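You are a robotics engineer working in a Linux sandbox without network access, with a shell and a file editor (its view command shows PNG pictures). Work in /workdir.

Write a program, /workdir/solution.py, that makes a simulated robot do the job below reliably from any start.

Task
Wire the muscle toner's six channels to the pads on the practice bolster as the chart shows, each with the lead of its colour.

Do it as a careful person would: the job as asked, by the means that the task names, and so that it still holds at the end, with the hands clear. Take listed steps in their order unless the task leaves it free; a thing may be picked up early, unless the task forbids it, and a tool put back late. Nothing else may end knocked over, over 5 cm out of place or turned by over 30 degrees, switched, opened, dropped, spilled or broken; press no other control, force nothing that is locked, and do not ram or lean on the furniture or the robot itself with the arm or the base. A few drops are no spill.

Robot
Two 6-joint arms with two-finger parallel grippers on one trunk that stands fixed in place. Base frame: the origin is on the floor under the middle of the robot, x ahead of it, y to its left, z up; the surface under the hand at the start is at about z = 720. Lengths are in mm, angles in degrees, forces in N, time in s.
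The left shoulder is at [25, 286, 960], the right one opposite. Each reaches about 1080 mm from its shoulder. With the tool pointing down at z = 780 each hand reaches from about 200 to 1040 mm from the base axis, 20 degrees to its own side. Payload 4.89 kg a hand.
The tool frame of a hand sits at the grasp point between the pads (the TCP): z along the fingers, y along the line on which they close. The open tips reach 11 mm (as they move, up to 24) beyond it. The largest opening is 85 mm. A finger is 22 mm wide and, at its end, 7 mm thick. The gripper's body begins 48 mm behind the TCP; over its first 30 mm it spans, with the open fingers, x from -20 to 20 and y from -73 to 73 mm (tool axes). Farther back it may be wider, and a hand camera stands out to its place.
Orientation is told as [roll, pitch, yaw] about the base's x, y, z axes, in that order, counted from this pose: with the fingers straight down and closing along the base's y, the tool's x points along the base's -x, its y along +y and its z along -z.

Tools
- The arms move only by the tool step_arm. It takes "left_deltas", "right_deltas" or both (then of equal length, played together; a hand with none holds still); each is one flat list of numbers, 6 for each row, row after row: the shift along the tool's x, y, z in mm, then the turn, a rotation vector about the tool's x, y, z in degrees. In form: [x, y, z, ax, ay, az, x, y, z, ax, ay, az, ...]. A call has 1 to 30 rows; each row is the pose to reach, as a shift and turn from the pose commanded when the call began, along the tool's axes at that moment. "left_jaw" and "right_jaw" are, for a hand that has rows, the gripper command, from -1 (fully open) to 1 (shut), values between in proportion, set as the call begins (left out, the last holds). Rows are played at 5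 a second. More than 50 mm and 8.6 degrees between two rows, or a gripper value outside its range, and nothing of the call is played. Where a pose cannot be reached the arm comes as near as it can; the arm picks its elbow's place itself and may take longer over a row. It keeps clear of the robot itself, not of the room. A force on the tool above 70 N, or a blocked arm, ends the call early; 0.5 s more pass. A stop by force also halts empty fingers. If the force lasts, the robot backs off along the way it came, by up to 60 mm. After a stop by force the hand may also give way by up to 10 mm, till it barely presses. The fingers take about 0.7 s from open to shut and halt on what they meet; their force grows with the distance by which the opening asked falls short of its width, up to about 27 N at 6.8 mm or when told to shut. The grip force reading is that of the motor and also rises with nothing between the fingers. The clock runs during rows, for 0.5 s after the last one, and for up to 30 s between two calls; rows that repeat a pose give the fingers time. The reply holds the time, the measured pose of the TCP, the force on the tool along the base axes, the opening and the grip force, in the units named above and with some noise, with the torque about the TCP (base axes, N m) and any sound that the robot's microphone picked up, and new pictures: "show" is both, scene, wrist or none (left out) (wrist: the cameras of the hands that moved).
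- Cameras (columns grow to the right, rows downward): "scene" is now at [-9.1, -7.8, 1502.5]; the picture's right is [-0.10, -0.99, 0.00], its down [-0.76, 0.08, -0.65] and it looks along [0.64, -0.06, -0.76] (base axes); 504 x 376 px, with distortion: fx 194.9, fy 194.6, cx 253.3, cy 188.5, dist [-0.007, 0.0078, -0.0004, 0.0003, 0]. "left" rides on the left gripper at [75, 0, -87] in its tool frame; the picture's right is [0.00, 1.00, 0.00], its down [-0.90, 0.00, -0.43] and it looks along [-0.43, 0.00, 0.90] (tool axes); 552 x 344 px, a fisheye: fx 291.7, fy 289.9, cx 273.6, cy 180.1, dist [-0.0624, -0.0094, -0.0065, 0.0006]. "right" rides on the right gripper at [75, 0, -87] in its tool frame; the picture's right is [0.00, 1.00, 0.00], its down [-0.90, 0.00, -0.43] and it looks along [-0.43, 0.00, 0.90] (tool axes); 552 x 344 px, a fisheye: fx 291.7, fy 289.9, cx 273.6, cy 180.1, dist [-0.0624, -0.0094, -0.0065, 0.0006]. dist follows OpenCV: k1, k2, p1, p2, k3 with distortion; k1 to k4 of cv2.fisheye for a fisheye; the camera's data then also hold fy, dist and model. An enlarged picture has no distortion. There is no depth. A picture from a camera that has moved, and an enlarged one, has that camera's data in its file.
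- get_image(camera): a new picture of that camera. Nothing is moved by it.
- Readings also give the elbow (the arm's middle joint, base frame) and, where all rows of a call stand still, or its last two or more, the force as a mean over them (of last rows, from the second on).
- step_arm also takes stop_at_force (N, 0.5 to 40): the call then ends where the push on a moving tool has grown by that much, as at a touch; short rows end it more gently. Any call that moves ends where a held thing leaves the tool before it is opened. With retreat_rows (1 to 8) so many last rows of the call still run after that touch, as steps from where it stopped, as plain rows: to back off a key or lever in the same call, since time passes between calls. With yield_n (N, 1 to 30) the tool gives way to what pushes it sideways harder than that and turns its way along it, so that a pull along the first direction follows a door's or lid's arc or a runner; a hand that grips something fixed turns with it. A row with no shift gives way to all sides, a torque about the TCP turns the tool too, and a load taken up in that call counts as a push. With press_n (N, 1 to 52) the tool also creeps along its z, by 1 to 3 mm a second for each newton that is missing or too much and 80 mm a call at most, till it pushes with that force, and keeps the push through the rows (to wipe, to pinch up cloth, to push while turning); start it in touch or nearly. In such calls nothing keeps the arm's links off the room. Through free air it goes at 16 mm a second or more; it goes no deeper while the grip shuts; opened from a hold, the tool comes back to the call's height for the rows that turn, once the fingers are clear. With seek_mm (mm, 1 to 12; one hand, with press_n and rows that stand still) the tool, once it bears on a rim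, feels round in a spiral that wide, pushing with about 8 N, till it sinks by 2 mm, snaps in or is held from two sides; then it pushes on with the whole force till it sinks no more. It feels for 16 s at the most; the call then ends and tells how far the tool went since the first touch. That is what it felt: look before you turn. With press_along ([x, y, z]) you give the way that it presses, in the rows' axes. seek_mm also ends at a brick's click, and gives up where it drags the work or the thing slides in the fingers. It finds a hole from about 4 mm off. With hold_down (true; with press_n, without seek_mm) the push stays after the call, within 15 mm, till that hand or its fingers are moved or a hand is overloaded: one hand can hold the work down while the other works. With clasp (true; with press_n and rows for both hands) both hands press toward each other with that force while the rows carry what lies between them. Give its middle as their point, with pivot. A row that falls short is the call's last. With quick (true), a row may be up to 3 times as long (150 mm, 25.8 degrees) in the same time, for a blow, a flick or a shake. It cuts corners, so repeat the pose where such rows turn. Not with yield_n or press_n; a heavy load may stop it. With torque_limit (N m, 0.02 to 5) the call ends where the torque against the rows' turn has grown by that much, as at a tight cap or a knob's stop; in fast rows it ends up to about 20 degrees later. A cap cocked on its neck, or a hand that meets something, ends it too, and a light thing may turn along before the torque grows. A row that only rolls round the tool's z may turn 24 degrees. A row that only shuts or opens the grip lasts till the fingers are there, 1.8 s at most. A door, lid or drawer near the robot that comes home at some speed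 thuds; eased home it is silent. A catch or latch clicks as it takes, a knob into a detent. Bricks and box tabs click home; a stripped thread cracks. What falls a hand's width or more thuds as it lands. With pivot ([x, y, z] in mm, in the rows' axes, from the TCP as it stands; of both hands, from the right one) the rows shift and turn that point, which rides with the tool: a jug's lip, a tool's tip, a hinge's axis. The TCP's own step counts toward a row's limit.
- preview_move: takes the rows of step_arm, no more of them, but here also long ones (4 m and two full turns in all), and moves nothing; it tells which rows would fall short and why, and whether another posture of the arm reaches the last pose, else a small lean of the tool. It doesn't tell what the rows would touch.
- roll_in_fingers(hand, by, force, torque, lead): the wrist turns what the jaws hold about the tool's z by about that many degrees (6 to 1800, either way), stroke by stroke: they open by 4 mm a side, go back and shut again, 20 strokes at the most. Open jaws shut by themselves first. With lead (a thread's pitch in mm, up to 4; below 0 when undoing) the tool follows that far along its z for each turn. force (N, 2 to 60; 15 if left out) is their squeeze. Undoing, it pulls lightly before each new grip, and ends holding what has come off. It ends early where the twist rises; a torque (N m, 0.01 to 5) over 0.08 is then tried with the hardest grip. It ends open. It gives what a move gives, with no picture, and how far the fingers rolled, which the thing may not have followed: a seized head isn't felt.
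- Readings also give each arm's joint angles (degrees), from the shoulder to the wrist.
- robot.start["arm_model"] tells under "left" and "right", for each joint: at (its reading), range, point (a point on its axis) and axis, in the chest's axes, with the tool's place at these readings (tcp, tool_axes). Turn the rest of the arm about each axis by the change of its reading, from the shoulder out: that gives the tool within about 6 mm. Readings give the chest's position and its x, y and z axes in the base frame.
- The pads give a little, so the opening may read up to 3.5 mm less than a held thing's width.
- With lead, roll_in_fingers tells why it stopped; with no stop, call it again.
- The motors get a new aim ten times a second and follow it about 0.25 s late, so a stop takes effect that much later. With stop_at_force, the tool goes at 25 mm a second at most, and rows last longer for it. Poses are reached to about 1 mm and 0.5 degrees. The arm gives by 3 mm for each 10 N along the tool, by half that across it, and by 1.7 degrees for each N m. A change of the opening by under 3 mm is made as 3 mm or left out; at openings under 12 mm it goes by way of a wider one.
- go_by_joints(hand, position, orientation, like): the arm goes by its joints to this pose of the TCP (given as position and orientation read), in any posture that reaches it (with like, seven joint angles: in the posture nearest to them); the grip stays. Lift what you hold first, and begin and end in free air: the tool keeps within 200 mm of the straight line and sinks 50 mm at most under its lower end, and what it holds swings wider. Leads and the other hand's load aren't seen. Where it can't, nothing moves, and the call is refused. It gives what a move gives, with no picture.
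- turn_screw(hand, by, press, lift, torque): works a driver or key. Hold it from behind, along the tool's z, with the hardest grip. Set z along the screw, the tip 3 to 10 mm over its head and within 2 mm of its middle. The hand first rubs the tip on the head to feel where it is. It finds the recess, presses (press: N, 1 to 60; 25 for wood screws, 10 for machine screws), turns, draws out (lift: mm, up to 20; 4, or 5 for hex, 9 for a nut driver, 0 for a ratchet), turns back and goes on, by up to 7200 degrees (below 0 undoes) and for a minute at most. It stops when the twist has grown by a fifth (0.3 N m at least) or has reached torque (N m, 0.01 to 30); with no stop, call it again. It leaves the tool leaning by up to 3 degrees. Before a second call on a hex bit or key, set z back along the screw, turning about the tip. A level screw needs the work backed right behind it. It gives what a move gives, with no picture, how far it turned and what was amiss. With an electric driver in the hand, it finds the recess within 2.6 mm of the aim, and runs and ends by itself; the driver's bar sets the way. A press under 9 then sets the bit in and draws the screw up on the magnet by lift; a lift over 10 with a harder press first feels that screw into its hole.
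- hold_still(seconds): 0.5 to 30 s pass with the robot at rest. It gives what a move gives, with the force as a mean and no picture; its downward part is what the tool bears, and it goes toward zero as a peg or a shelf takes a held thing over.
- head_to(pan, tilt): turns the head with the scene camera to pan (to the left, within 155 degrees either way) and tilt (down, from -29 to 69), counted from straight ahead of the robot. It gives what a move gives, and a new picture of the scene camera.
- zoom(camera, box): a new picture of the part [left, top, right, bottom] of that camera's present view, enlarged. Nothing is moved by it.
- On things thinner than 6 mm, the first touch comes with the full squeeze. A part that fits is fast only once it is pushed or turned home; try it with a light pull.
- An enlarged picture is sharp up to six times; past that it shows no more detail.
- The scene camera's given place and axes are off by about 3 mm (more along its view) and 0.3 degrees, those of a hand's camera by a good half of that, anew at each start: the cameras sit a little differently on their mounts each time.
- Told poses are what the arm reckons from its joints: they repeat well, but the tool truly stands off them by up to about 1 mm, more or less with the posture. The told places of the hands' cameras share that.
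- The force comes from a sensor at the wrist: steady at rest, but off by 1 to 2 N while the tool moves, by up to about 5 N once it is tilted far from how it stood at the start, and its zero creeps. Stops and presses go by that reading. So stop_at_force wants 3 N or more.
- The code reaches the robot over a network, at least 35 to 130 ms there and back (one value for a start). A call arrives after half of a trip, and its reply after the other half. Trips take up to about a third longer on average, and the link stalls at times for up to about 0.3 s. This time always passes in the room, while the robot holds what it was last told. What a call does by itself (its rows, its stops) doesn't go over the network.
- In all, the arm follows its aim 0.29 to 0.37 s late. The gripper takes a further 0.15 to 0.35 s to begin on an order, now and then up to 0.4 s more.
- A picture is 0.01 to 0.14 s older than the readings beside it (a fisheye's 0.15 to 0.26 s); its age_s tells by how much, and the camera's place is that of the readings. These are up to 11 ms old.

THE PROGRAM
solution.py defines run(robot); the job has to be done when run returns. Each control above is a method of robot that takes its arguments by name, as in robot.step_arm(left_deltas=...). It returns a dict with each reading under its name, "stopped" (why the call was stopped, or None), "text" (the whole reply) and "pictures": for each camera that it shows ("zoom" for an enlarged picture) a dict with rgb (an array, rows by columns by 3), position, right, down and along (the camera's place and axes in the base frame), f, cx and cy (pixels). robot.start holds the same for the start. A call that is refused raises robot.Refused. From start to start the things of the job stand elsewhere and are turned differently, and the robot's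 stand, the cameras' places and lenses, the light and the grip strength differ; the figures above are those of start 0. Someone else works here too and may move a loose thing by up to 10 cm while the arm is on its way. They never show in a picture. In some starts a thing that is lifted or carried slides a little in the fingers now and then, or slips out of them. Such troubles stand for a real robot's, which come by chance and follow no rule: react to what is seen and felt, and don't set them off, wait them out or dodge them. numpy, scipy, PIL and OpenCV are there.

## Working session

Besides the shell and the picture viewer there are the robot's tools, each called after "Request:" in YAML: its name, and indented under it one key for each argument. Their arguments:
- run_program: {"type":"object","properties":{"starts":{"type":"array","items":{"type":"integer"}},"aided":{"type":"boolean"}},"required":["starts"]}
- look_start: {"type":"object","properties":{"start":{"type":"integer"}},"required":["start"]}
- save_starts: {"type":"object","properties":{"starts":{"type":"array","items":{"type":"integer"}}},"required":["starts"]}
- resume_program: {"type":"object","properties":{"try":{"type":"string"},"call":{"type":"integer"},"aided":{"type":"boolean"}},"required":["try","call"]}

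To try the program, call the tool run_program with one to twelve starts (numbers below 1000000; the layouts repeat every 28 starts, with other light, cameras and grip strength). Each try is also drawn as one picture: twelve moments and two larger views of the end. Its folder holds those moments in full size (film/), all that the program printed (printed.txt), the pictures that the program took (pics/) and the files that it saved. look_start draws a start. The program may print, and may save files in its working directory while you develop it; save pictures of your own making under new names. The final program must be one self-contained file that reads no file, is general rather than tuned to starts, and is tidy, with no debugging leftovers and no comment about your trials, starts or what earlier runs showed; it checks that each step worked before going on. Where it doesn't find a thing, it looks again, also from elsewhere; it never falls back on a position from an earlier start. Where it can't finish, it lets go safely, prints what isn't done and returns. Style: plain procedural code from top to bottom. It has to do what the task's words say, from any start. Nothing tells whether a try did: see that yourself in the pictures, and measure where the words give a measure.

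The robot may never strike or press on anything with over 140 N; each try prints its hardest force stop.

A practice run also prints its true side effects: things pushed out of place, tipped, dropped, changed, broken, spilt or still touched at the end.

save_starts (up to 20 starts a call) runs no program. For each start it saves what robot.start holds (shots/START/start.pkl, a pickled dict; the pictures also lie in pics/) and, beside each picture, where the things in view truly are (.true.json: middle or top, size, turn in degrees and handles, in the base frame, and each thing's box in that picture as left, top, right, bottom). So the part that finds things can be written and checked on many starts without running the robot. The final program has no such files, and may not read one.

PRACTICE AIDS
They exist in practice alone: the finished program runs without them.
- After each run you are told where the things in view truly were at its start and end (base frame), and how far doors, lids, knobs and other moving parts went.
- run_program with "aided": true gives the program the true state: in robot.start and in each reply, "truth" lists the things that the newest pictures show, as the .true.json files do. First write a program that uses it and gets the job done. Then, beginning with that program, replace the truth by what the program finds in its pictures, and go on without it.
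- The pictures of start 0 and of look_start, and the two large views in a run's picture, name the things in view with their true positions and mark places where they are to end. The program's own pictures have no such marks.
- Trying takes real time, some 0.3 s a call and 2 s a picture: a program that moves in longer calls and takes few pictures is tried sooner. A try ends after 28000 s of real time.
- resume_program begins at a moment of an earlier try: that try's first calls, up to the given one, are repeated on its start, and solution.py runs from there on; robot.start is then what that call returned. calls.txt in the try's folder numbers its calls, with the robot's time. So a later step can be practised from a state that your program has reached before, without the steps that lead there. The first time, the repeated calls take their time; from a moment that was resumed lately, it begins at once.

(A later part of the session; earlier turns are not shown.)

```bash
cd /workdir && cat dev/src/a_head.py dev/src/d_arm.py; cat dev/t_chartgap.py
```

```text
"""Wire the muscle toner's six channels to the bolster's pads as the chart shows.

Lengths are in mm, angles in degrees, forces in N. A heading is an angle about the vertical from the base's x.
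"""
from types import SimpleNamespace

import cv2
import numpy as np
from scipy.optimize import linear_sum_assignment
from scipy.spatial.transform import Rotation

TABLE = 720.0
UP = np.array([0.0, 0.0, 1.0])
DOWN = np.diag([-1.0, 1.0, -1.0])
HANDS = ("left", "right")
JOINTS = [0, 1, 3, 4, 5, 6]

# A plug lies along its heading: cone, barrel, pin. Its place is the middle of the barrel.
RADIUS, BARREL, TIP = 6.0, 14.0, 26.0
LEAD_LENGTH = 660.0

LEADS = {"red": (185, 61, 47), "blue": (68, 108, 170), "yellow": (215, 177, 52),
         "green": (88, 155, 84), "purple": (140, 94, 162), "orange": (215, 120, 45)}
GLARING_YELLOW = (238, 226, 122)
WOOD = (195, 152, 110)
# What else is seen: wood, grey and skin tones anywhere, the mat away from bare wood, the panel on the toner.
BACKGROUNDS = [WOOD, (115, 82, 50), (200, 198, 192), (205, 150, 115)]
MAT_TONES = [(175, 200, 165), (95, 112, 80)]
PANEL = (50, 72, 85)

WORK_MIDDLE = np.array([780.0, 50.0, TABLE])
PARKING = {"left": ([430.0, 440.0, 980.0], -45), "right": ([400.0, -560.0, 980.0], -160)}
# The table's front and right edges in the mat's frame, and how far back a hand keeps clear of the counter behind it.
TABLE_FRONT, TABLE_RIGHT, TABLE_BACK = -25.0, 595.0, 700.0

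HOLDING_FORCE, PUSHING_FORCE, PINNING_FORCE = 50.0, 45.0, 12.0
# A pull that tells of a caught cord.
SNAG = 6.0
ATTEMPTS = 12

# The nearly shut fingers end this far beyond the TCP.
FINGERTIP = 24.0
FINGERS_IN_VIEW = np.array([(222, 200), (328, 200), (338, 258), (390, 264), (525, 344), (25, 344), (160, 264), (212, 258)])
# Balls (x, y, z, radius in the tool's frame) that wrap a hand.
HAND_SHAPE = np.array([(0, side * y, z, r) for side in (-1, 1) for y, z, r in ((10, 12, 11), (18, -15, 16), (42, -55, 22))]
                      + [(0, 0, -90, 45), (0, 0, -150, 45), (0, 0, -230, 60), (75, 0, -95, 32)], float)
NLEADS = 6  #D
LOG = open("log.txt", "w")  #D
CALLS = [0]  #D

job = SimpleNamespace()


class Trouble(Exception):
    """A step has not worked."""


def note(*parts):  #D
    print("%.0f#%d" % (job.now.get("time", 0), CALLS[0]), *[np.round(np.asarray(p, float), 2 if np.ndim(p) == 0 else 1).tolist() if not isinstance(p, (str, dict, type(None))) else p for p in parts], file=LOG, flush=True)  #D
def extra():  #D
    return " | ".join(l[:110] for l in job.now["text"].split("\n") if l and not l.startswith(("left_", "right_", "chest", "head", "time", "left joints", "right joints", "stops so far")))  #D
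def snapshot():  #D
    import pickle  #D
    CALLS[0] += 1  #D
    with open("state.pkl", "ab") as f:  #D
        pickle.dump((CALLS[0], {k: (v.pose if hasattr(v, "edges") else v) for k, v in vars(job).items() if k in ("toner", "bolster", "chart", "mat", "wiring", "held", "seated", "started", "snapped")}), f)  #D
def unit(heading):
    angle = np.radians(heading)
    return np.stack([np.cos(angle), np.sin(angle), np.zeros_like(angle)], -1)


def heading_of(vector):
    return np.degrees(np.arctan2(vector[1], vector[0]))


def wrap(angle):
    return (angle + 180.0) % 360.0 - 180.0


def length(vector):
    return np.linalg.norm(vector, axis=-1)


# ---------------------------------------------------------------- moving the arms
# A stance is a position of the TCP with the tool's axes (the columns of a matrix), both in the base frame.

def call(tool, **arguments):
    reply = getattr(job.robot, tool)(**arguments)
    if "left_position" in reply:
        job.now = reply
    job.snapped = job.snapped or "snap" in "".join(line for line in reply["text"].splitlines() if line.startswith("heard"))
    snapshot()  #D
    return reply


def stance_of(hand):
    turn = Rotation.from_euler("xyz", job.now[hand + "_orientation"], degrees=True)
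    return np.array(job.now[hand + "_position"], float), turn.as_matrix() @ DOWN


def force_on(hand):
    return np.array(job.now[hand + "_wrist_force"], float)


def opening(hand):
    return job.now[hand + "_gripper_width"]


def tool_axes(heading, lean=(0, 0, 0)):
    """Axes of a hand that stands upright across a plug of this heading and is then leant by a rotation vector."""
    turn = Rotation.from_rotvec(lean, degrees=True) * Rotation.from_euler("z", heading, degrees=True)
    return turn.as_matrix() @ DOWN


def lean_and_heading(axes):
    side = np.cross(-UP, axes[:, 2])
    lean = side / max(length(side), 1e-9) * np.degrees(np.arctan2(length(side), -axes[2, 2]))
    upright = Rotation.from_rotvec(-lean, degrees=True).as_matrix() @ axes
    return np.r_[lean, heading_of(-upright[:, 0])]


def arm_model(hand):
    start = job.robot.start
    model, chest, turn = start["arm_model"][hand], np.array(start["chest position"]), np.array(start["chest axes"])
    at, limits, point, axis = (np.array(model[key], float)[JOINTS] for key in ("at", "range", "point", "axis"))
    return SimpleNamespace(at=at, limits=limits, point=point @ turn + chest, axis=axis @ turn / length(axis)[:, None],
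                           tcp=np.array(model["tcp"]) @ turn + chest, axes=(np.array(model["tool_axes"]) @ turn).T)


def solve_arm(hand, position, axes):
    """Joint angles for a stance, or None where it is out of reach."""
    arm = job.arms[hand]
    angles = arm.at.copy()
    for _ in range(40):
        turns = Rotation.from_rotvec(arm.axis * (angles - arm.at)[:, None], degrees=True).as_matrix()
        turn, shift, points, hinges = np.eye(3), np.zeros(3), [], []
        for point, axis, own in zip(arm.point, arm.axis, turns):
            points.append(turn @ point + shift)
            hinges.append(turn @ axis)
            shift, turn = shift + turn @ (point - own @ point), turn @ own
        tcp, tool = turn @ arm.tcp + shift, turn @ arm.axes
        error = np.r_[position - tcp, 200 * np.cross(tool[:, 2], axes[:, 2])]
        if length(error) < 0.5:
            angles[5] = wrap(angles[5] + Rotation.from_matrix(axes @ tool.T).as_rotvec(degrees=True) @ hinges[5])
            return angles
        slope = np.hstack([np.cross(hinges, tcp - np.array(points)), 200 * np.array(hinges)])[:5]
        change = np.degrees(np.linalg.solve(slope @ slope.T + 100 * np.eye(5), slope @ error))
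        angles[:5] = np.clip(angles[:5] + change * min(1, 20 / abs(change).max()), *arm.limits[:5].T)
    return None


def reaches(hand, position, axes, bend=22):
    """Whether the arm gets to a stance with its elbow still bent."""
    angles = solve_arm(hand, position, axes)
    return angles is not None and angles[2] > bend


def wrist_turn(hand, position, axes):
    """The axes nearest to these that the last joint's stops allow, and the turn of the hand's heading to them."""
    angles = solve_arm(hand, position, axes)
    if angles is None:
        raise Trouble(f"the {hand} hand cannot reach a place")
    arm, now = job.arms[hand], job.now[hand + "_joint angles"][6]
    wanted = angles[5] + np.array([-360, 0, 360])
    allowed = np.clip(wanted, *(arm.limits[5] + [3, -3]))
    best = np.argmin(abs(allowed - now) + abs(allowed - wanted) * (6 if job.held[hand] else 20))
    sense = np.sign(arm.axis[5, 2])
    roll = Rotation.from_euler("z", sense * (wanted - allowed)[best], degrees=True).as_matrix()
    return axes @ roll, sense * (allowed[best] - now)


def course(hand, position, axes):
    """Start and end (position, lean, heading) of a straight move, turning the way that the last joint allows."""
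    here, now = stance_of(hand)
    axes, turn = wrist_turn(hand, position, axes)
    start, end = np.r_[here, lean_and_heading(now)], np.r_[position, lean_and_heading(axes)]
    end[6] = start[6] + turn + wrap(end[6] - start[6] - turn)
    return start, end


def jaw_order(width):
    return 1 - 2 * width / 85


def move(goals, step=45.0, rest=1, jaws=None, gently=False, **options):
    """Take hands (a dict of stances) straight to their goals together; False if something stopped them."""
    courses = {hand: course(hand, *goal) for hand, goal in goals.items()}
    count = max(max(length((b - a)[:3]) / step, length((b - a)[3:]) / 8, 1) for a, b in courses.values())
    shares = np.linspace(0, 1, int(np.ceil(count * (1.6 if gently else 1))) + 1)[1:]
    if gently:
        shares = (1 - np.cos(np.pi * shares)) / 2
    orders = {hand + "_jaw": jaw_order(width) for hand, width in (jaws or {}).items()}
    for part in np.array_split(shares, (len(shares) - 1) // 27 + 1):
        for hand, (start, end) in courses.items():
            here, now = stance_of(hand)
            ways = start + (end - start) * np.r_[part, [1.0] * rest * int(part[-1] == 1)][:, None]
            turns = Rotation.from_matrix([now.T @ tool_axes(way[6], way[3:6]) for way in ways]).as_rotvec(degrees=True)
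            orders[hand + "_deltas"] = np.hstack([(ways[:, :3] - here) @ now, turns]).ravel().tolist()
        call("step_arm", **orders, **options)
        if job.now["stopped"]:
            break
    for hand, goal in goals.items():  #D
        note("  move", hand, goal[0].round(), "off", stance_of(hand)[0] - goal[0], np.round(job.now[hand + "_orientation"]), "F", force_on(hand), "w", opening(hand), "j7", job.now[hand + "_joint angles"][6], extra())  #D
    return not job.now["stopped"]


def travel(goals, **options):
    """Move through free air, and make sure that the hands got there."""
    free = move(goals, **options)
    if not free or any(length(stance_of(hand)[0] - goal[0]) > 15 for hand, goal in goals.items()):
        raise Trouble("a hand was held up on its way")


def shift(hand, by, rows=1, rest=1, **options):
    """Shift the pose that a hand was last told, and with it any push that it exerts; False if a force stopped it."""
    row = np.r_[np.asarray(by, float) @ stance_of(hand)[1], 0, 0, 0]
    shares = np.r_[np.arange(1, rows + 1) / rows, [1.0] * rest]
    call("step_arm", **{hand + "_deltas": (shares[:, None] * row).ravel().tolist()}, **options)
    note("  shift", hand, by, "at", stance_of(hand)[0], "F", force_on(hand), "w", opening(hand), extra())  #D
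    return not job.now["stopped"]


def set_jaws(hand, width):
    shift(hand, np.zeros(3), rest=3, **{hand + "_jaw": jaw_order(width)})


def picture(camera):
    return call("get_image", camera=camera)["pictures"][camera]


def enlarged(camera, view, points):
    """An enlarged picture of the part of a camera's present view that holds these points."""
    pixels = project(view, np.asarray(points, float))
    size = np.array(view["rgb"].shape[1::-1], float)
    shape = size / size[0] if camera == "scene" else np.ones(2)
    half = np.minimum((np.ptp(pixels, axis=0) / shape).max() * shape, size) / 2
    middle = np.clip((pixels.min(0) + pixels.max(0)) / 2, half, size - half)
    return call("zoom", camera=camera, box=np.r_[middle - half, middle + half].tolist())["pictures"]["zoom"]


def box_round(middle, half):
    return middle + half * np.array([[1, 0, 0], [-1, 0, 0], [0, 1, 0], [0, -1, 0]])


exec(open('/workdir/dev/lib.py').read())
setup(1)
def joints(hand,ang):
    arm=job.arms[hand]
    turns = Rotation.from_rotvec(arm.axis * (ang - arm.at)[:, None], degrees=True).as_matrix()
    turn, shift, points, H = np.eye(3), np.zeros(3), [], []
    for point, axis, own in zip(arm.point, arm.axis, turns):
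        points.append(turn @ point + shift); H.append(turn@axis)
        shift, turn = shift + turn @ (point - own @ point), turn @ own
    return np.array(points),np.array(H)
def board(points):
    b = to_device(job.chart, points) @ np.array([[0.866, 0, -0.5], on_chart(1, 0), on_chart(0, 1)]).T
    return length(np.maximum(np.maximum((-3,-210,0) - b, b - (3,210,300)), 0)),b
if __name__=='__main__':
  for r in sorted(glob.glob('/workdir/runs/04[89]_start*')+glob.glob('/workdir/runs/05[1-9]_start*')):
    L=open(r+'/log.txt').read().splitlines()
    F=[np.array(eval(m.group(1))) for m in (re.search(r' fit chart (\[.*?\]) by',l) for l in L) if m]
    if not F: continue
    job.chart.pose=F[0]; best=None
    for l in L:
        m=re.search(r'move right (\[.*?\]) off \[.*?\] (\[.*?\])',l)
        if not m: continue
        p=np.array(eval(m.group(1))); o=eval(m.group(2)); ax=Rotation.from_euler('xyz',o,degrees=True).as_matrix()@DOWN
        if abs(p[2]-850)<1: p[2]=835
        a=solve_arm('right',p,ax)
        if a is None: continue
        P,H=joints('right',a); d,b=board(P)
        if best is None or d[3]<best[0][3]: best=(d.round(),p,o,b[3].round(),P[3].round(),H[3].round(2))
    print(r[-11:],'moved %2.0f'%length(F[-1][:2]-F[0][:2]),*best)
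```

```bash
cd /workdir && cat dev/src/b_pic.py dev/src/c_find.py
```

```text
# ---------------------------------------------------------------- pictures

def camera_axes(pic):
    return np.array([pic["right"], pic["down"], pic["along"]], float)


def project(pic, points):
    """Pixels at which points of the base frame appear."""
    seen = ((points - np.asarray(pic["position"])) @ camera_axes(pic).T).astype(np.float32)
    if pic.get("model") == "fisheye":
        k = np.float32(pic["dist"])
        off = np.maximum(np.hypot(seen[..., 0], seen[..., 1]), 1e-6)
        t = np.arctan2(off, seen[..., 2])
        q = t * t
        flat = seen[..., :2] * (t * (1 + q * (k[0] + q * (k[1] + q * (k[2] + q * k[3])))) / off)[..., None]
    else:
        flat = seen[..., :2] / np.maximum(seen[..., 2:], 1.0)
    return flat * np.float32([pic["f"], pic.get("fy", pic["f"])]) + np.float32([pic["cx"], pic["cy"]])


def on_plane(pic, pixels, point, normal):
    """Where the rays through pixels of an enlarged picture meet a plane."""
    flat = (np.asarray(pixels, float) - [pic["cx"], pic["cy"]]) / pic["f"]
    rays = flat @ camera_axes(pic)[:2] + pic["along"]
    return pic["position"] + rays * ((point - np.asarray(pic["position"])) @ normal / (rays @ normal))[..., None]


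def sample(pic, image, points, outside=0.0):
    """Values of an image of the picture's size at a table (rows by columns) of points."""
    return cv2.remap(image, project(pic, points), None, cv2.INTER_LINEAR, borderValue=outside)


def grid(middle, across, down, width, height, step):
    """A table of points on a plane, to be sampled as an undistorted view of it."""
    a = np.arange(-width / 2, width / 2 + step / 2, step)
    b = np.arange(-height / 2, height / 2 + step / 2, step)
    return middle + a[None, :, None] * np.asarray(across) + b[:, None, None] * np.asarray(down)


def pixels_per_mm(pic):
    """The picture's scale where its middle shows the table."""
    return pic["f"] * -pic["along"][2] / (pic["position"][2] - TABLE)


def brightness(pic):
    return np.log(pic["rgb"].astype(np.float32).mean(2) + 10)


def chroma(rgb):
    logs = np.log(np.asarray(rgb, np.float32) + 8)
    return logs - logs.mean(-1, keepdims=True)


def paleness(pic):
    return -1.5 * length(chroma(cv2.GaussianBlur(pic["rgb"], (0, 0), 0.7)))


def greenness(pic):
    tint = chroma(cv2.GaussianBlur(pic["rgb"], (0, 0), 0.7))
    return 2 * (tint[..., 1] - tint[..., 0])


def outline(pic, points):
    """The pixels within the outline of some points."""
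    inside = np.zeros(pic["rgb"].shape[:2], np.uint8)
    points = points[(points - pic["position"]) @ pic["along"] > 20]
    if len(points):
        cv2.fillConvexPoly(inside, cv2.convexHull(project(pic, points).astype(np.int32)), 1)
    return inside > 0


def core_of(mask):
    """A colour's mask without the thin fringes in which other colours blend into it."""
    return cv2.morphologyEx(mask, cv2.MORPH_OPEN, cv2.getStructuringElement(cv2.MORPH_CROSS, (3, 3)))


def distance_from(mask, step):
    return step * np.minimum(cv2.distanceTransform(np.uint8(~mask), cv2.DIST_L2, 5), 1000)


def loop_of(cord, width, step):
    """A cord's mask with its loops filled in, up to a width."""
    return distance_from(distance_from(cord, step) > width / 2, step) > width / 2 - step


def colour_masks(pic):
    """For each lead's colour, the pixels that have it; the table's wood gives the white balance."""
    rgb = cv2.GaussianBlur(pic["rgb"], (0, 0), 0.7)
    tint, light = chroma(rgb), rgb.max(2)
    wood = (length(tint - chroma(WOOD)) < 0.14) & (light > 130)
    glare = light > 220
    if wood.mean() > 0.05:
        tint -= np.median(tint[wood], 0) - chroma(WOOD)
        glare = light > min(1.08 * np.median(light[wood]), 245)
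    bare = cv2.blur(wood.astype(np.float32), (int(30 * pixels_per_mm(pic)) + 1,) * 2) > 0.45
    panel = outline(pic, to_base(job.toner.pose, grid(np.array([0, 0, 36]), (0, 1, 0), UP, 300, 90, 15)))
    misfits = {name: length(tint - chroma(colour)) * 0.7 for name, colour in LEADS.items()}
    misfits["yellow"] = np.minimum(misfits["yellow"], length(tint - chroma(GLARING_YELLOW)) + (light < 215))
    least = np.min(list(misfits.values()), 0)
    for colours, unlikely in ((BACKGROUNDS, False), (MAT_TONES, bare), ([PANEL], ~panel)):
        for colour in colours:
            least = np.minimum(least, length(tint - chroma(colour)) + unlikely)
    span = 2 * int(3.5 * pixels_per_mm(pic)) + 3
    masks = {}
    for name, colour in LEADS.items():
        own = (misfits[name] <= least) & (light > 0.3 * max(colour))
        between = cv2.morphologyEx(own.astype(np.uint8), cv2.MORPH_CLOSE, np.ones((span, span))) > 0
        masks[name] = (own | (between & glare)).astype(np.float32)
    return masks


# ---------------------------------------------------------------- finding the toner and the bolster
# A device's frame has its origin on the table under the middle of its row of holes. Its coordinates are
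# (inward, along the row from the first hole to the last, up); a pose is (x, y, heading of inward).

def edge(start, end, dark_side, count):
    """Points on a straight edge of a device, each with the direction toward its darker side."""
    return [np.r_[point, dark_side] for point in np.linspace(start, end, count)]


def ring(middle, radius, outward):
    """Points on a circle of a device's front; outward is 1 where the outside is darker, else -1."""
    spokes = [np.array([0, np.cos(t), np.sin(t)]) for t in np.radians(np.arange(0, 360, 45))]
    return [np.r_[middle + radius * spoke, outward * spoke] for spoke in spokes]


def toner_model():
    holes = np.array([[0, 43 * (i - 2.5), 36] for i in range(6)])
    edges = [e for hole in holes for e in ring(hole, 12, 1)]
    edges += edge((0, -125, 68), (0, 125, 68), (0, 0, -1), 12)
    edges += edge((82, -52, 92), (82, 52, 92), (1, 0, 0), 6) + edge((132, -52, 92), (132, 52, 92), (-1, 0, 0), 6)
    edges += edge((148, -125, 92), (148, 125, 92), (1, 0, 0), 6)
    for side in (-1, 1):
        edges += edge((0, 135 * side, 24), (0, 135 * side, 60), (0, -side, 0), 4)
        edges += edge((90, 61.5 * side, 92), (124, 61.5 * side, 92), (0, -side, 0), 4)
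        edges += edge((15, 138 * side, 92), (130, 138 * side, 92), (0, side, 0), 4)
    return SimpleNamespace(name="toner", holes=holes, edges=np.array(edges), look=brightness, pose=None)


def bolster_model():
    holes = np.array([[0, 46 * (i - 2.5), 55.5] for i in range(6)])
    edges = edge((-20, -130, 0), (-20, 130, 0), (0.5, 0, 0.9), 12)
    for _, u, _ in holes:
        edges += edge((0, u - 11, 41), (0, u + 11, 41), (-0.5, 0, -0.9), 3)
        edges += edge((56, u - 10, 68), (56, u + 10, 68), (1, 0, 0), 2)
        for side in (-1, 1):
            edges += edge((0, u + 18 * side, 46), (0, u + 18 * side, 62), (0, side, 0), 2)
            edges += edge((12, u + 18 * side, 68), (42, u + 18 * side, 68), (0, side, 0), 2)
    for side in (-1, 1):
        edges += edge((-18, 143 * side, 12), (-6, 143 * side, 36), (0, -side, 0), 4)
    return SimpleNamespace(name="bolster", holes=holes, edges=np.array(edges), look=brightness, pose=None)


def on_chart(across, height):
    """A point of the chart's board, which leans back by 30 degrees."""
    return np.array([0.5 * height, across, 0.866 * height])


def chart_model():
    rows = 215.0 - 36 * np.arange(6)
    edges = edge(on_chart(-190, 0), on_chart(190, 0), on_chart(0, -1), 10)
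    for row in rows:
        for side in (-1, 1):
            edges += edge(on_chart(-70, row + 3.5 * side), on_chart(70, row + 3.5 * side), on_chart(0, -side), 3)
            edges += edge(on_chart(-112, row + 8 * side), on_chart(112, row + 8 * side), on_chart(0, -side), 2)
            edges += edge(on_chart(127 * side, row - 3), on_chart(127 * side, row + 3), on_chart(-side, 0), 2)
    return SimpleNamespace(name="chart", rows=rows, edges=np.array(edges), look=paleness, pose=None)


def mat_model():
    """The mat marks the table: the origin is the middle of its front edge."""
    edges = edge((0, -300, 0), (0, 300, 0), (-1, 0, 0), 16) + edge((390, 200, 0), (390, 300, 0), (1, 0, 0), 3)
    edges += edge((10, 310, 0), (380, 310, 0), (0, 1, 0), 12) + edge((10, -310, 0), (120, -310, 0), (0, -1, 0), 5)
    return SimpleNamespace(name="mat", edges=np.array(edges), pose=None)


def to_base(pose, points):
    """Base coordinates of a device's points, for one pose or a column of them."""
    pose, points = np.asarray(pose, float), np.asarray(points, float)
    origin = pose * [1, 1, 0] + TABLE * UP
    return (origin + points[..., :1] * unit(pose[..., 2]) + points[..., 1:2] * unit(pose[..., 2] - 90)
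            + points[..., 2:] * UP)


def edge_scores(pic, image, device, poses, gap):
    """How much of the device's light and dark edges the picture shows, for each of the poses."""
    pixel = length(to_base(poses.mean(0), np.zeros(3)) - pic["position"]) / pic["f"]
    known = np.isfinite(image).astype(np.float32)
    blur = max(0.6, 0.6 * gap / pixel)
    smooth = cv2.GaussianBlur(np.nan_to_num(image), (0, 0), blur) / (cv2.GaussianBlur(known, (0, 0), blur) + 1e-6)
    smooth[known == 0] = np.nan
    points, shift = device.edges[:, :3], device.edges[:, 3:] * gap
    scores = []
    for some in np.array_split(poses[:, None], len(poses) // 2000 + 1):
        light, dark = (sample(pic, smooth, to_base(some, points + s * shift), np.nan) for s in (-1, 1))
        contrast = np.tanh(2 * (light - dark))
        scores.append(np.nansum(contrast, 1) / (np.isfinite(contrast).sum(1) + 0.2 * len(points)))
    return np.concatenate(scores)


def poses_around(pose, spans, steps):
    ticks = [np.arange(-(span // step), span // step + 1) * step for span, step in zip(spans, steps)]
    return np.stack(np.meshgrid(*ticks), -1).reshape(-1, 3) + pose


def fit_device(pic, image, device, guess, spans, step):
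    """The best pose of a device within spans (x, y, heading) of a guess, and its score."""
    poses = poses_around(guess, spans, (step, step, 0.6 * step))
    order = np.argsort(-edge_scores(pic, image, device, poses, 0.8 * step))
    seeds = []
    for pose in poses[order[:300]]:
        if len(seeds) < 6 and all(length(pose - seed) > 3 * step for seed in seeds):
            seeds.append(pose)
    fits = []
    for pose in seeds:
        for fine in (step / 2, step / 4, step / 8, step / 16):
            poses = poses_around(pose, (3 * fine, 3 * fine, 1.5 * fine), (fine, fine, fine / 2))
            poses = np.clip(poses, np.subtract(guess, spans), np.add(guess, spans))
            scores = edge_scores(pic, image, device, poses, max(1.5, 1.2 * fine))
            pose = poses[scores.argmax()]
        fits.append((scores.max(), pose))
    score, pose = max(fits, key=lambda fit: fit[0])
    return pose, score


# ---------------------------------------------------------------- finding plugs

def plug_pattern(heading, view, step):
    """A plug's outline as seen along view, drawn on the level plane of its axis: + inside, - round it."""
    half = int(40 / step)
    around = np.radians(np.arange(0, 360, 20))[:, None]
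    circle = np.cos(around) * unit(heading + 90) + np.sin(around) * UP

    def draw(*parts):
        mask = np.zeros((2 * half + 1, 2 * half + 1), np.uint8)
        for part in parts:
            points = np.vstack([at * unit(heading) + radius * circle for at, radius in part])
            flat = (points[:, :2] - points[:, 2:] * view[:2] / view[2]) / step + half
            cv2.fillConvexPoly(mask, cv2.convexHull(np.round(flat * 16).astype(np.int32)), 1, shift=4)
        return mask.astype(np.float32)

    r = RADIUS - step / 2
    body = draw([(BARREL - step / 2, r), (-BARREL, r)], [(-BARREL, r - 1.5), (-TIP, r - 3.3)])
    rim = draw([(BARREL + 4, r + 3), (-TIP, r + 3)]) * (1 - np.maximum(body, draw([(0, 3), (-TIP - 6, 3)])))
    ahead = draw([(BARREL + 2, r), (TIP, r)]) * (1 - draw([(0, r), (BARREL + 2, r)]))
    return body / body.sum() - rim / rim.sum() - 0.4 * ahead / ahead.sum()


def find_plugs(pic, mask, middle, size, step, height=TABLE + RADIUS):
    """Plugs of the mask's colour that lie within a square of the table, best first."""
    points = grid(np.r_[middle[:2], height], (1, 0, 0), (0, 1, 0), size + 80, size + 80, step)
    top = sample(pic, mask, points)
    half = int(40 / step)
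    thick = cv2.blur(top, (int(9 / step), int(9 / step)))[half:-half, half:-half] > 0.55
    found = []
    for x, y, w, h, _ in cv2.connectedComponentsWithStats(cv2.dilate(thick.astype(np.uint8), None, iterations=2))[2][1:]:
        crop = top[y:y + h + 2 * half, x:x + w + 2 * half]
        view = points[y + half + h // 2, x + half + w // 2] - pic["position"]
        headings = np.arange(-180.0, 180.0, 4.0)
        scores = np.array([cv2.matchTemplate(crop, plug_pattern(a, view, step), cv2.TM_CCORR) for a in headings])
        best = scores.max(0)
        for row, column in np.argwhere((best == cv2.dilate(best, np.ones((7, 7)))) & (best > 0.4)):
            found.append(SimpleNamespace(place=points[y + half + row, x + half + column].copy(),
                                         heading=headings[scores[:, row, column].argmax()], score=best[row, column]))
    plugs = []
    for plug in sorted(found, key=lambda plug: -plug.score):
        if all(abs((plug.place - other.place) @ unit(other.heading)) > 30
               or abs((plug.place - other.place) @ unit(other.heading + 90)) > 9 for other in plugs):
            plugs.append(plug)
    return plugs


def find_cord(pic, masks, colour, middle, size):
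    """Straight stretches of a lead's cord within a square of the table that have room for a finger on either side."""
    points = grid(np.r_[middle[:2], TABLE + RADIUS], (1, 0, 0), (0, 1, 0), size, size, 1.5)
    own, every = (sample(pic, mask, points) for mask in (masks[colour], sum(masks.values())))
    window, headings, scores = grid(np.zeros(3), (1, 0, 0), (0, 1, 0), 48, 48, 1.5), np.arange(0.0, 180.0, 10.0), []
    for heading in headings:
        near, aside = abs(window @ unit(heading)) < 16, abs(window @ unit(heading + 90))
        line, prints = np.float32(near & (aside < 1.6)), np.float32(near & (aside > 6) & (aside < 14))
        scores.append(cv2.filter2D(own, -1, line / line.sum()) - 4 * cv2.filter2D(every, -1, prints / prints.sum()))
    best, fitting = np.max(scores, 0), headings[np.argmax(scores, 0)]
    return [SimpleNamespace(colour=colour, place=points[row, column].copy(), heading=fitting[row, column])
            for row, column in np.argwhere((best == cv2.dilate(best, np.ones((15, 15)))) & (best > 0.5))]


# ---------------------------------------------------------------- reading the chart

def letter_shape(pic, pose, middle, down):
    """The dark letter round a point of a device, cut out and scaled to a square; None if there is none."""
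    patch = sample(pic, brightness(pic), to_base(pose, grid(middle, (0, 1, 0), down, 42, 46, 0.5)))
    low, high = np.percentile(patch, [5, 75])
    ink = np.clip((high - patch) / max(high - low, 0.1), 0, 1)
    _, labels, stats, centres = cv2.connectedComponentsWithStats((ink > 0.45).astype(np.uint8))
    near = [i for i in range(1, len(stats)) if stats[i, 4] > 150 and length(centres[i] - (42, 46)) < 20]
    if not near:
        return None
    x, y, w, h, _ = stats[max(near, key=lambda i: stats[i, 4])]
    shape = cv2.GaussianBlur(cv2.resize(ink[y:y + h, x:x + w], (24, 24)), (0, 0), 1.2).ravel()
    return (shape - shape.mean()) / length(shape - shape.mean())


def read_chart(chart_pic, chart, pad_pic, bolster):
    """For each colour the number of its socket and of its pad (from 0), or None if the reading is unsure."""
    masks = colour_masks(chart_pic)
    bars = to_base(chart.pose, np.array([np.linspace(on_chart(-120, row), on_chart(120, row), 40) for row in chart.rows]))
    tints = np.array([sample(chart_pic, masks[colour], bars).mean(1) for colour in LEADS])
    wanted = [letter_shape(chart_pic, chart.pose, on_chart(152, row + 3.5), on_chart(0, -1)) for row in chart.rows]
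    printed = [letter_shape(pad_pic, bolster.pose, hole + (27, 0, 13), (-1, 0, 0)) for hole in bolster.holes]
    if any(shape is None for shape in wanted + printed):
        return None
    likeness = np.array(wanted) @ np.array(printed).T
    sockets = linear_sum_assignment(-tints)[1]
    pads = linear_sum_assignment(-likeness)[1]
    note('likeness', 10 * likeness[range(6), pads], 10 * tints[range(6), sockets])  #D
    if tints[range(6), sockets].min() < 0.3 or likeness[range(6), pads].min() < 0.6:
        return None
    return {colour: (socket, pads[socket]) for colour, socket in zip(LEADS, sockets)}
```

```bash
cd /workdir && cat dev/src/e_look.py; cat dev/lib.py dev/sub.py dev/build.sh dev/stats.py; python dev/t_chartgap.py
```

```text
# ---------------------------------------------------------------- looking round

def park(*hands):
    """Take empty hands up and out of the head camera's view of the table."""
    for hand in hands:
        position, axes = stance_of(hand)
        if position[2] < TABLE + 130:
            shift(hand, -100 * axes[:, 2], rows=3, rest=0)
    goals = {hand: (np.array(PARKING[hand][0]), tool_axes(PARKING[hand][1])) for hand in hands}
    goals = {hand: goal for hand, goal in goals.items() if length(goal[0] - stance_of(hand)[0]) > 10}
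    if goals:
        travel(goals, rest=0)


def locate(device, view, whole):
    """Find a device anywhere in the picture of the whole table, then closely; returns the close picture."""
    rough, _ = fit_device(whole, device.look(whole), device, np.r_[WORK_MIDDLE[:2], 0], (420, 550, 90), 11)
    middle = to_base(rough, device.edges[:, :3].mean(0))
    close = enlarged("scene", view, box_round(middle, 230 if device is job.chart else 190))
    device.pose, score = fit_device(close, device.look(close), device, rough, (70, 70, 12), 5)
    note("locate", device.name, rough, device.pose, score)  #D
    if score < 0.25:
        raise Trouble(f"the {device.name} is not in sight")
    return close


def survey():
    """Find the toner, the bolster, the chart and the mat, and read which lead goes where."""
    for pan, tilt in ((0, 50), (15, 42), (-15, 42)):
        view = call("head_to", pan=pan, tilt=tilt)["pictures"]["scene"]
        whole = enlarged("scene", view, np.vstack([box_round(WORK_MIDDLE + z * UP, 520) for z in (0, 100)]))
        try:
            locate(job.toner, view, whole)
            pads = locate(job.bolster, view, whole)
            job.wiring = job.wiring or read_chart(locate(job.chart, view, whole), job.chart, pads, job.bolster)
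        except Trouble:
            continue
        guess = np.r_[to_base(job.bolster.pose, (-160, -135, 0))[:2], job.bolster.pose[2]]
        job.mat.pose, score = fit_device(whole, greenness(whole), job.mat, guess, (150, 150, 20), 8)
        note("mat", job.mat.pose, score, job.wiring)  #D
        if job.wiring and score > 0.12:
            return
    raise Trouble("the toner, the bolster, the chart and the mat could not all be made out")


def to_device(device, points):
    away = points - to_base(device.pose, np.zeros(3))
    return np.stack([away @ unit(device.pose[2]), away @ unit(device.pose[2] - 90), away[..., 2]], -1)


def room_round(points):
    """Distance from each point to the nearest of the toner, the bolster and the chart's board."""
    def from_box(local, low, high):
        return length(np.maximum(np.maximum(low - local, local - high), 0))

    board = to_device(job.chart, points) @ np.array([[0.866, 0, -0.5], on_chart(1, 0), on_chart(0, 1)]).T
    bolster = to_device(job.bolster, points)
    return np.min([from_box(to_device(job.toner, points), (0, -139, 0), (149, 139, 92)),
                   from_box(bolster, (-16, -157, 0), (72, 157, 42)), from_box(bolster, (0, -133, 0), (56, 133, 69)),
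                   from_box(board, (-3, -210, 0), (3, 210, 300))], 0)


def room_to_edge(points):
    """How far each point lies inside the table's edges."""
    local = to_device(job.mat, points)
    return np.min([local[..., 0] - TABLE_FRONT, TABLE_BACK - local[..., 0], TABLE_RIGHT - abs(local[..., 1])], 0)


def hole_of(device, colour):
    return device.holes[job.wiring[colour][device is job.bolster]]


def seat(device, colour, back=0.0, up=0.0):
    """The place of a lead's plug when it is home in a device, or that far before and above it."""
    return to_base(device.pose, hole_of(device, colour) + (-BARREL - back, 0, up))


def seated_in(colour):
    return [device for device in (job.toner, job.bolster) if (colour, device.name) in job.seated]


def lead_masks(pic):
    """The colour masks without what is no lead: the room, the chart's print, things behind the toner, broad patches."""
    def patch(device, middle, down, width, height):
        return outline(pic, to_base(device.pose, grid(np.asarray(middle), (0, 1, 0), down, width, height, 20)))

    masks = colour_masks(pic)
    other = (~patch(job.mat, (330, -20, 0), (1, 0, 0), 1400, 860) | patch(job.toner, (300, -265, 50), (1, 0, 0), 800, 600)
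             | patch(job.chart, on_chart(0, 125), on_chart(0, 1), 360, 220))
    broad = np.ones((int(22 * pixels_per_mm(pic)),) * 2)
    for mask in masks.values():
        mask[other | (cv2.dilate(cv2.morphologyEx(mask, cv2.MORPH_OPEN, broad), broad) > 0)] = 0
    return masks


def loose_plugs(pic, masks, colour, middle, size, step):
    """A lead's plugs that lie on the table, best first."""
    plugs = []
    for plug in find_plugs(pic, masks[colour], middle, size, step):
        sight = np.asarray(pic["position"]) - plug.place
        line = plug.place + np.arange(0, 300, 4)[:, None] * sight / sight[2]
        seated = any(length(line - seat(device, colour)).min() < 22 for device in seated_in(colour))
        if plug.score > 0.5 and not seated and room_round(line).min() > 0 and room_to_edge(plug.place) > -10:
            plug.colour = colour
            plugs.append(plug)
    return plugs


def table_picture():
    """One large picture of the work, put together from enlarged parts of the head camera's view."""
    view = picture("scene")
    parts = [((300, 60, 0), 700), ((110, -260, 0), 250), ((110, 90, 0), 250), ((120, 440, 0), 240), ((480, 450, 0), 290)]
    tiles = [enlarged("scene", view, box_round(to_base(job.mat.pose, middle), half)) for middle, half in parts]
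    pic = {key: tiles[0][key] for key in ("position", "right", "down", "along")}
    scale = 1100 / tiles[0]["f"]
    height, width = (scale * np.array(tiles[0]["rgb"].shape[:2])).astype(int)
    pic.update(f=1100.0, cx=scale * tiles[0]["cx"], cy=scale * tiles[0]["cy"], rgb=np.zeros((height, width, 3), np.uint8))
    for tile in tiles:
        ratio = pic["f"] / tile["f"]
        warp = np.array([[ratio, 0, pic["cx"] - ratio * tile["cx"]], [0, ratio, pic["cy"] - ratio * tile["cy"]]])
        part = cv2.warpAffine(tile["rgb"], warp, (width, height), borderMode=cv2.BORDER_REPLICATE)
        inside = cv2.warpAffine(np.ones(tile["rgb"].shape[:2], np.uint8), warp, (width, height), flags=cv2.INTER_NEAREST) > 0
        gain = 1.0 if tile is tiles[0] else np.median(pic["rgb"][inside][::9] / (part[inside][::9] + 0.01), 0)
        pic["rgb"][inside] = np.clip(part[inside] * gain, 0, 255)
    return pic


def fit_again(pic, device, hidden, reach=110):
    """Find a device near its last place in a picture, of which some pixels are hidden; False if it is not there."""
    image = device.look(pic)
    image[hidden > 0] = np.nan
    pose, score = fit_device(pic, image, device, device.pose, (reach, reach, 12), 5)
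    note("fit", device.name, pose, "by", pose - device.pose, "score", score)  #D
    if score > 0.15:
        device.pose = pose
    return score > 0.15


def seat_shows(device, colour):
    """How much of a plug's barrel is seen at its seat."""
    barrel = grid(seat(device, colour, 2), unit(device.pose[2]), unit(device.pose[2] + 90), 20, 8, 1.0)
    return sample(job.view, job.masks[colour], barrel).mean()


def look_over_table():
    """Bring the places of the devices, the leads and the loose plugs up to date."""
    job.view = pic = table_picture()
    leads = cv2.dilate(sum(lead_masks(pic).values()), None)
    if not all([fit_again(pic, device, leads) for device in (job.toner, job.bolster, job.chart)]):
        survey()
        job.view = pic = table_picture()
    job.masks = lead_masks(pic)
    note("seats", [10 * seat_shows(getattr(job, name), colour) for colour, name in job.seated])  #D
    job.seated = {(colour, name) for colour, name in job.seated if seat_shows(getattr(job, name), colour) > 0.1}
    middle = to_base(job.mat.pose, (300, 60, 0))
    job.plugs = [plug for colour in LEADS
                 for plug in loose_plugs(pic, job.masks, colour, middle, 1300, 1.2)[:2 - len(seated_in(colour))]]
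    keep_view()  #D


def pieces(colour):
    """The pieces into which a lead's picture is cut by the cords that lie across it."""
    others = cv2.dilate(sum(core_of(mask) for name, mask in job.masks.items() if name != colour), None, iterations=2)
    _, labels = cv2.connectedComponents(cv2.dilate(job.masks[colour].astype(np.uint8), np.ones((2, 2))))
    sizes = np.bincount(labels.ravel(), (core_of(job.masks[colour]) * (others == 0)).ravel())
    return [np.float32(labels == i) for i in np.flatnonzero(sizes > 40)]


def overlaps():
    """For each loose lead, the areas that its loop shares with those of the other loose leads."""
    points = grid(to_base(job.mat.pose, (350, 300, 2)), (1, 0, 0), (0, 1, 0), 1000, 1000, 2.0)
    loops = {}
    for colour in LEADS:
        cord = sample(job.view, sum(pieces(colour), 0 * job.masks[colour]), points) > 0.3
        loops[colour] = loop_of(cord, 160, 2.0) & (not seated_in(colour))
    return {colour: {other: 4 * (loops[colour] & loops[other]).sum() for other in LEADS if other != colour} for colour in LEADS}


def keep_view():  #D
    import pickle  #D
    im = job.view["rgb"][:, :, ::-1]  #D
    with open("view_%03d.pkl" % CALLS[0], "wb") as f:  #D
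        pickle.dump((dict(job.view, rgb=cv2.imencode(".png", im)[1]), [d.pose for d in (job.toner, job.bolster, job.chart, job.mat)], job.wiring, job.seated, [vars(p) for p in job.plugs]), f)  #D
def clear_spot(near, colour, tether=LEAD_LENGTH - 80):
    """A spot near a point where the left hand can take a plug that lies clear of other leads, devices and edges."""
    heading = job.mat.pose[2]
    points = grid(to_base(job.mat.pose, (130, 100, 0)), unit(heading - 90), unit(heading), 1000, 300, 2.0)
    others = sample(job.view, sum(mask for name, mask in job.masks.items() if name != colour), points)
    room = distance_from(cv2.blur(others, (3, 3)) > 0.3, 2.0)
    worth = (np.minimum(room, 55) + 2 * np.minimum(room_round(points), 85) + 2 * np.minimum(room_to_edge(points), 75)
             - length((points - near)[..., :2]) / 4
             - 2 * np.maximum(length((points - job.arms["left"].point[0])[..., :2]) - 840, 0))
    worth -= 300 * (to_device(job.bolster, points)[..., :2] * (1, -1) > (-30, -220)).all(-1)
    for device in seated_in(colour):
        worth -= 3 * np.maximum(length(points - seat(device, colour)) - tether, 0)
    return points.reshape(-1, 3)[worth.argmax()]


import glob,pickle,re,sys
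src=''.join(open(f).read() for f in sorted(glob.glob('/workdir/dev/src/[a-z]_*.py'))).replace('open("log.txt", "w")','sys.stdout')
exec(src)
class R: pass
def setup(s):
    r=R(); r.start=pickle.load(open(f'/workdir/shots/{s}/start.pkl','rb'))
    begin(r)
    D=pickle.load(open('/workdir/dev/devs.pkl','rb'))
    if s in D: job.toner.pose,job.bolster.pose,job.chart.pose=[np.array(p) for p in D[s][:3]]
ST=[1,2,3,4,5,6,7,8,9,12,16,17]
def loadpic(f):
    import json
    p=json.load(open(f.replace('.png','.json'))); p=p.get('camera',p) if isinstance(p.get('camera'),dict) else p
    p={k:(np.array(v) if isinstance(v,list) else v) for k,v in p.items()}
    p['rgb']=cv2.imread(f)[:,:,::-1].copy(); return p
def loadview(f):
    pic,poses,job.wiring,job.seated,plugs=pickle.load(open(f,'rb'))
    pic['rgb']=cv2.imdecode(pic['rgb'],1)[:,:,::-1].copy()
    for d,p in zip((job.toner,job.bolster,job.chart,job.mat),poses): d.pose=p
    job.view=pic; job.plugs=[SimpleNamespace(**p) for p in plugs]; return pic
def topview(pic,img=None,mid=(280,80),size=(1150,800),step=1.5):
    h=job.mat.pose[2]; G=grid(to_base(job.mat.pose,(*mid,2)),unit(h-90),-unit(h),*size,step)
    return sample(pic,pic['rgb'] if img is None else img,G)[:,:,::-1].copy()
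def maskimg(M):
    o=np.zeros(M['red'].shape+(3,),np.uint8)
    for c in LEADS: o[M[c]>0]=LEADS[c]
    return o
sys.path.insert(0,'/workdir/dev')
from mont import mont
def picat(run,callno):
    """file of the picture taken by a call (calls.txt number)"""
    L=[l.split() for l in open(f'/workdir/runs/{run}/calls.txt')]
    P=[int(l[0]) for l in L if l[3] in('zoom','get_image','head_to')]
    F=[f for f in sorted(glob.glob(f'/workdir/runs/{run}/pics/*.png'),key=lambda f:int(f.split('/')[-1].split('_')[0])) if not f.split('/')[-1].startswith('000')]
    assert len(P)==len(F),(len(P),len(F))
    return F[P.index(callno)]
def loglines(run,key):
    return [(int(l.split()[0].split('#')[1]),l.split()[1:]) for l in open(f'/workdir/runs/{run}/log.txt') if len(l.split())>1 and l.split()[1]==key]
def statesat(run):
    S={}
    with open(f'/workdir/runs/{run}/state.pkl','rb') as h:
        while True:
            try: n,s=pickle.load(h); S[n]=s
            except EOFError: return S
def sub(p,a,b):
    p='/workdir/dev/src/'+p; s=open(p).read(); assert s.count(a)==1,(p,s.count(a),a); open(p,'w').write(s.replace(a,b))
def redef(p,name,new):
    import re
    p='/workdir/dev/src/'+p; s=open(p).read(); m=re.search(r'^def %s\(.*?(?=^def |^# ----|\Z)'%name,s,re.S|re.M); assert m,name
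    open(p,'w').write(s[:m.start()]+(new.strip('\n')+'\n\n\n' if new.strip() else '')+s[m.end():])
#!/bin/bash
cd /workdir
if [ "$1" = final ]; then cat dev/src/[a-z]_*.py | grep -v '  #D$' > solution.py; else cat dev/src/[a-z]_*.py > solution.py; fi
python -c "import ast;ast.parse(open('solution.py').read())"; wc -l solution.py
import re,glob,sys,numpy as np
R=[r for p in sys.argv[1:] for r in sorted(glob.glob(f'/workdir/runs/{p}_start*'))]
for r in R:
    L=open(r+'/log.txt').read().splitlines()
    o=[r[-11:]]
    for d in ('toner','bolster','chart'):
        F=[(np.array(eval(m.group(1))),float(m.group(2))) for m in (re.search(r' fit %s (\[.*?\]) by .* score (\S+)'%d,l) for l in L) if m]
        P=np.array([f[0] for f in F]); o.append('%s %3.0fmm %4.1f° s%.2f'%(d[0],np.linalg.norm(P[-1,:2]-P[0,:2]),P[-1,2]-P[0,2],min(f[1] for f in F)))
    for d in ('toner','bolster'):
        o.append('re%s %.2f'%(d[0],min(float(m.group(1)) for m in (re.search(r' refit %s .* score (\S+)'%d,l) for l in L) if m)))
    o.append('loc '+' '.join(l.split()[-1] for l in L if ' locate ' in l))
    o.append('mat '+re.search(r'\] (\S+) ',[l for l in L if ' mat ' in l][0]).group(1))
    lk=[eval(x) for x in re.findall(r'\[.*?\]',[l for l in L if 'likeness' in l][0])]; o.append('lk %.1f %.1f'%(min(lk[0]),min(lk[1])))
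    o.append('seat %.1f'%min(min(eval(l.split('seats')[1])+[10]) for l in L if ' seats ' in l))
    o.append('front %.2f'%min(float(l.split()[-1]) for l in L if ' front ' in l))
    o.append('hole %.2f'%min(float(l.split()[-1]) for l in L if ' hole ' in l and 'contrast' in l))
    o.append('ST%d HM%d TAP%d AG%d TL%d'%tuple(sum(k in l for l in L) for k in (' START ',' HOME ',' TAP ',' AGAIN ',' TAIL ')))
    print(' | '.join(o))
048_start28 moved  0 [878. 896. 493. 140. 239. 250.] [894. 221. 835.] [-0.0, 60.0, -122.0] [-141.  237.   97.] [781. -96. 874.] [ 0.4  -0.92 -0.  ]
048_start35 moved  0 [822. 842. 418.  97. 203. 213.] [878. 274. 835.] [0.0, 60.0, -131.0] [-100.  190.  116.] [757. -21. 871.] [ 0.49 -0.87  0.  ]
048_start38 moved  0 [817. 840. 424. 128. 229. 239.] [944. 176. 835.] [0.0, 60.0, -125.0] [-131.  155.  103.] [ 814. -135.  874.] [ 0.35 -0.94  0.  ]
048_start44 moved  0 [932. 950. 536. 171. 259. 252.] [877. 271. 835.] [0.0, 60.0, -131.0] [-161.  276.   81.] [756. -24. 871.] [ 0.49 -0.87  0.  ]
048_start45 moved  0 [824. 842. 433.  91. 197. 221.] [936. 158. 835.] [-0.0, 60.0, -127.0] [-94. 212. 124.] [ 799. -148.  874.] [ 0.34 -0.94 -0.  ]
048_start47 moved  0 [840. 862. 465. 137. 241. 259.] [872. 236. 835.] [0.0, 60.0, -120.0] [-140.  207.   98.] [768. -85. 875.] [ 0.42 -0.91 -0.  ]
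049_start29 moved  0 [765. 792. 413. 112. 205. 195.] [906. 191. 835.] [0.0, 60.0, -124.0] [-115.  113.  111.] [ 783. -122.  874.] [ 0.37 -0.93 -0.  ]
049_start31 moved 25 [814. 844. 451. 162. 263. 272.] [945. 145. 835.] [0.0, 60.0, -127.0] [-165.  146.   82.] [ 805. -161.  874.] [ 0.32 -0.95 -0.  ]
049_start32 moved  0 [899. 902. 491. 100. 156. 163.] [925. 193. 835.] [0.0, 60.0, -124.0] [-53. 296. 148.] [ 801. -120.  874.] [ 0.37 -0.93 -0.  ]
049_start33 moved  0 [843. 864. 454. 114. 219. 252.] [878. 232. 835.] [-0.0, 60.0, -121.0] [-115.  231.  112.] [771. -87. 874.] [ 0.42 -0.91 -0.  ]
049_start34 moved  0 [870. 880. 468.  89. 174. 198.] [901. 209. 835.] [-1.0, 60.0, -123.0] [-70. 267. 138.] [ 786. -109.  875.] [ 0.39 -0.92  0.  ]
049_start36 moved  0 [826. 843. 452. 108. 200. 192.] [915. 187. 835.] [0.0, 60.0, -124.0] [-111.  190.  114.] [ 791. -126.  874.] [ 0.37 -0.93 -0.  ]
049_start37 moved  0 [933. 941. 513. 124. 174. 183.] [927. 202. 835.] [-0.0, 60.0, -124.0] [-45. 326. 152.] [ 805. -111.  874.] [ 0.38 -0.93  0.  ]
051_start30 moved  0 [877. 901. 485. 163. 262. 251.] [889. 263. 835.] [0.0, 60.0, -132.0] [-166.  199.   78.] [764. -29. 871.] [ 0.48 -0.88  0.  ]
051_start39 moved  0 [910. 924. 518. 146. 232. 229.] [925. 192. 835.] [0.0, 60.0, -124.0] [-140.  261.   97.] [ 801. -121.  874.] [ 0.37 -0.93  0.  ]
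051_start40 moved 13 [824. 833. 429.  57. 157. 169.] [909. 199. 835.] [0.0, 60.0, -123.0] [-59. 222. 144.] [ 789. -116.  874.] [ 0.38 -0.93 -0.  ]
051_start41 moved  3 [817. 835. 423.  74. 180. 218.] [918. 172. 835.] [-0.0, 60.0, -125.0] [-75. 225. 135.] [ 789. -139.  874.] [ 0.35 -0.94  0.  ]
051_start42 moved 16 [833. 848. 424.  62. 167. 198.] [922. 200. 835.] [-0.0, 60.0, -124.0] [-63. 222. 141.] [ 800. -113.  874.] [ 0.38 -0.93 -0.  ]
051_start43 moved  0 [869. 876. 466.  83. 170. 169.] [943. 174. 835.] [0.0, 60.0, -126.0] [-76. 249. 134.] [ 810. -135.  874.] [ 0.35 -0.94  0.  ]
051_start59 moved  0 [814. 842. 450. 156. 256. 266.] [946. 141. 835.] [0.0, 60.0, -127.0] [-159.  153.   86.] [ 805. -165.  874.] [ 0.32 -0.95 -0.  ]
```

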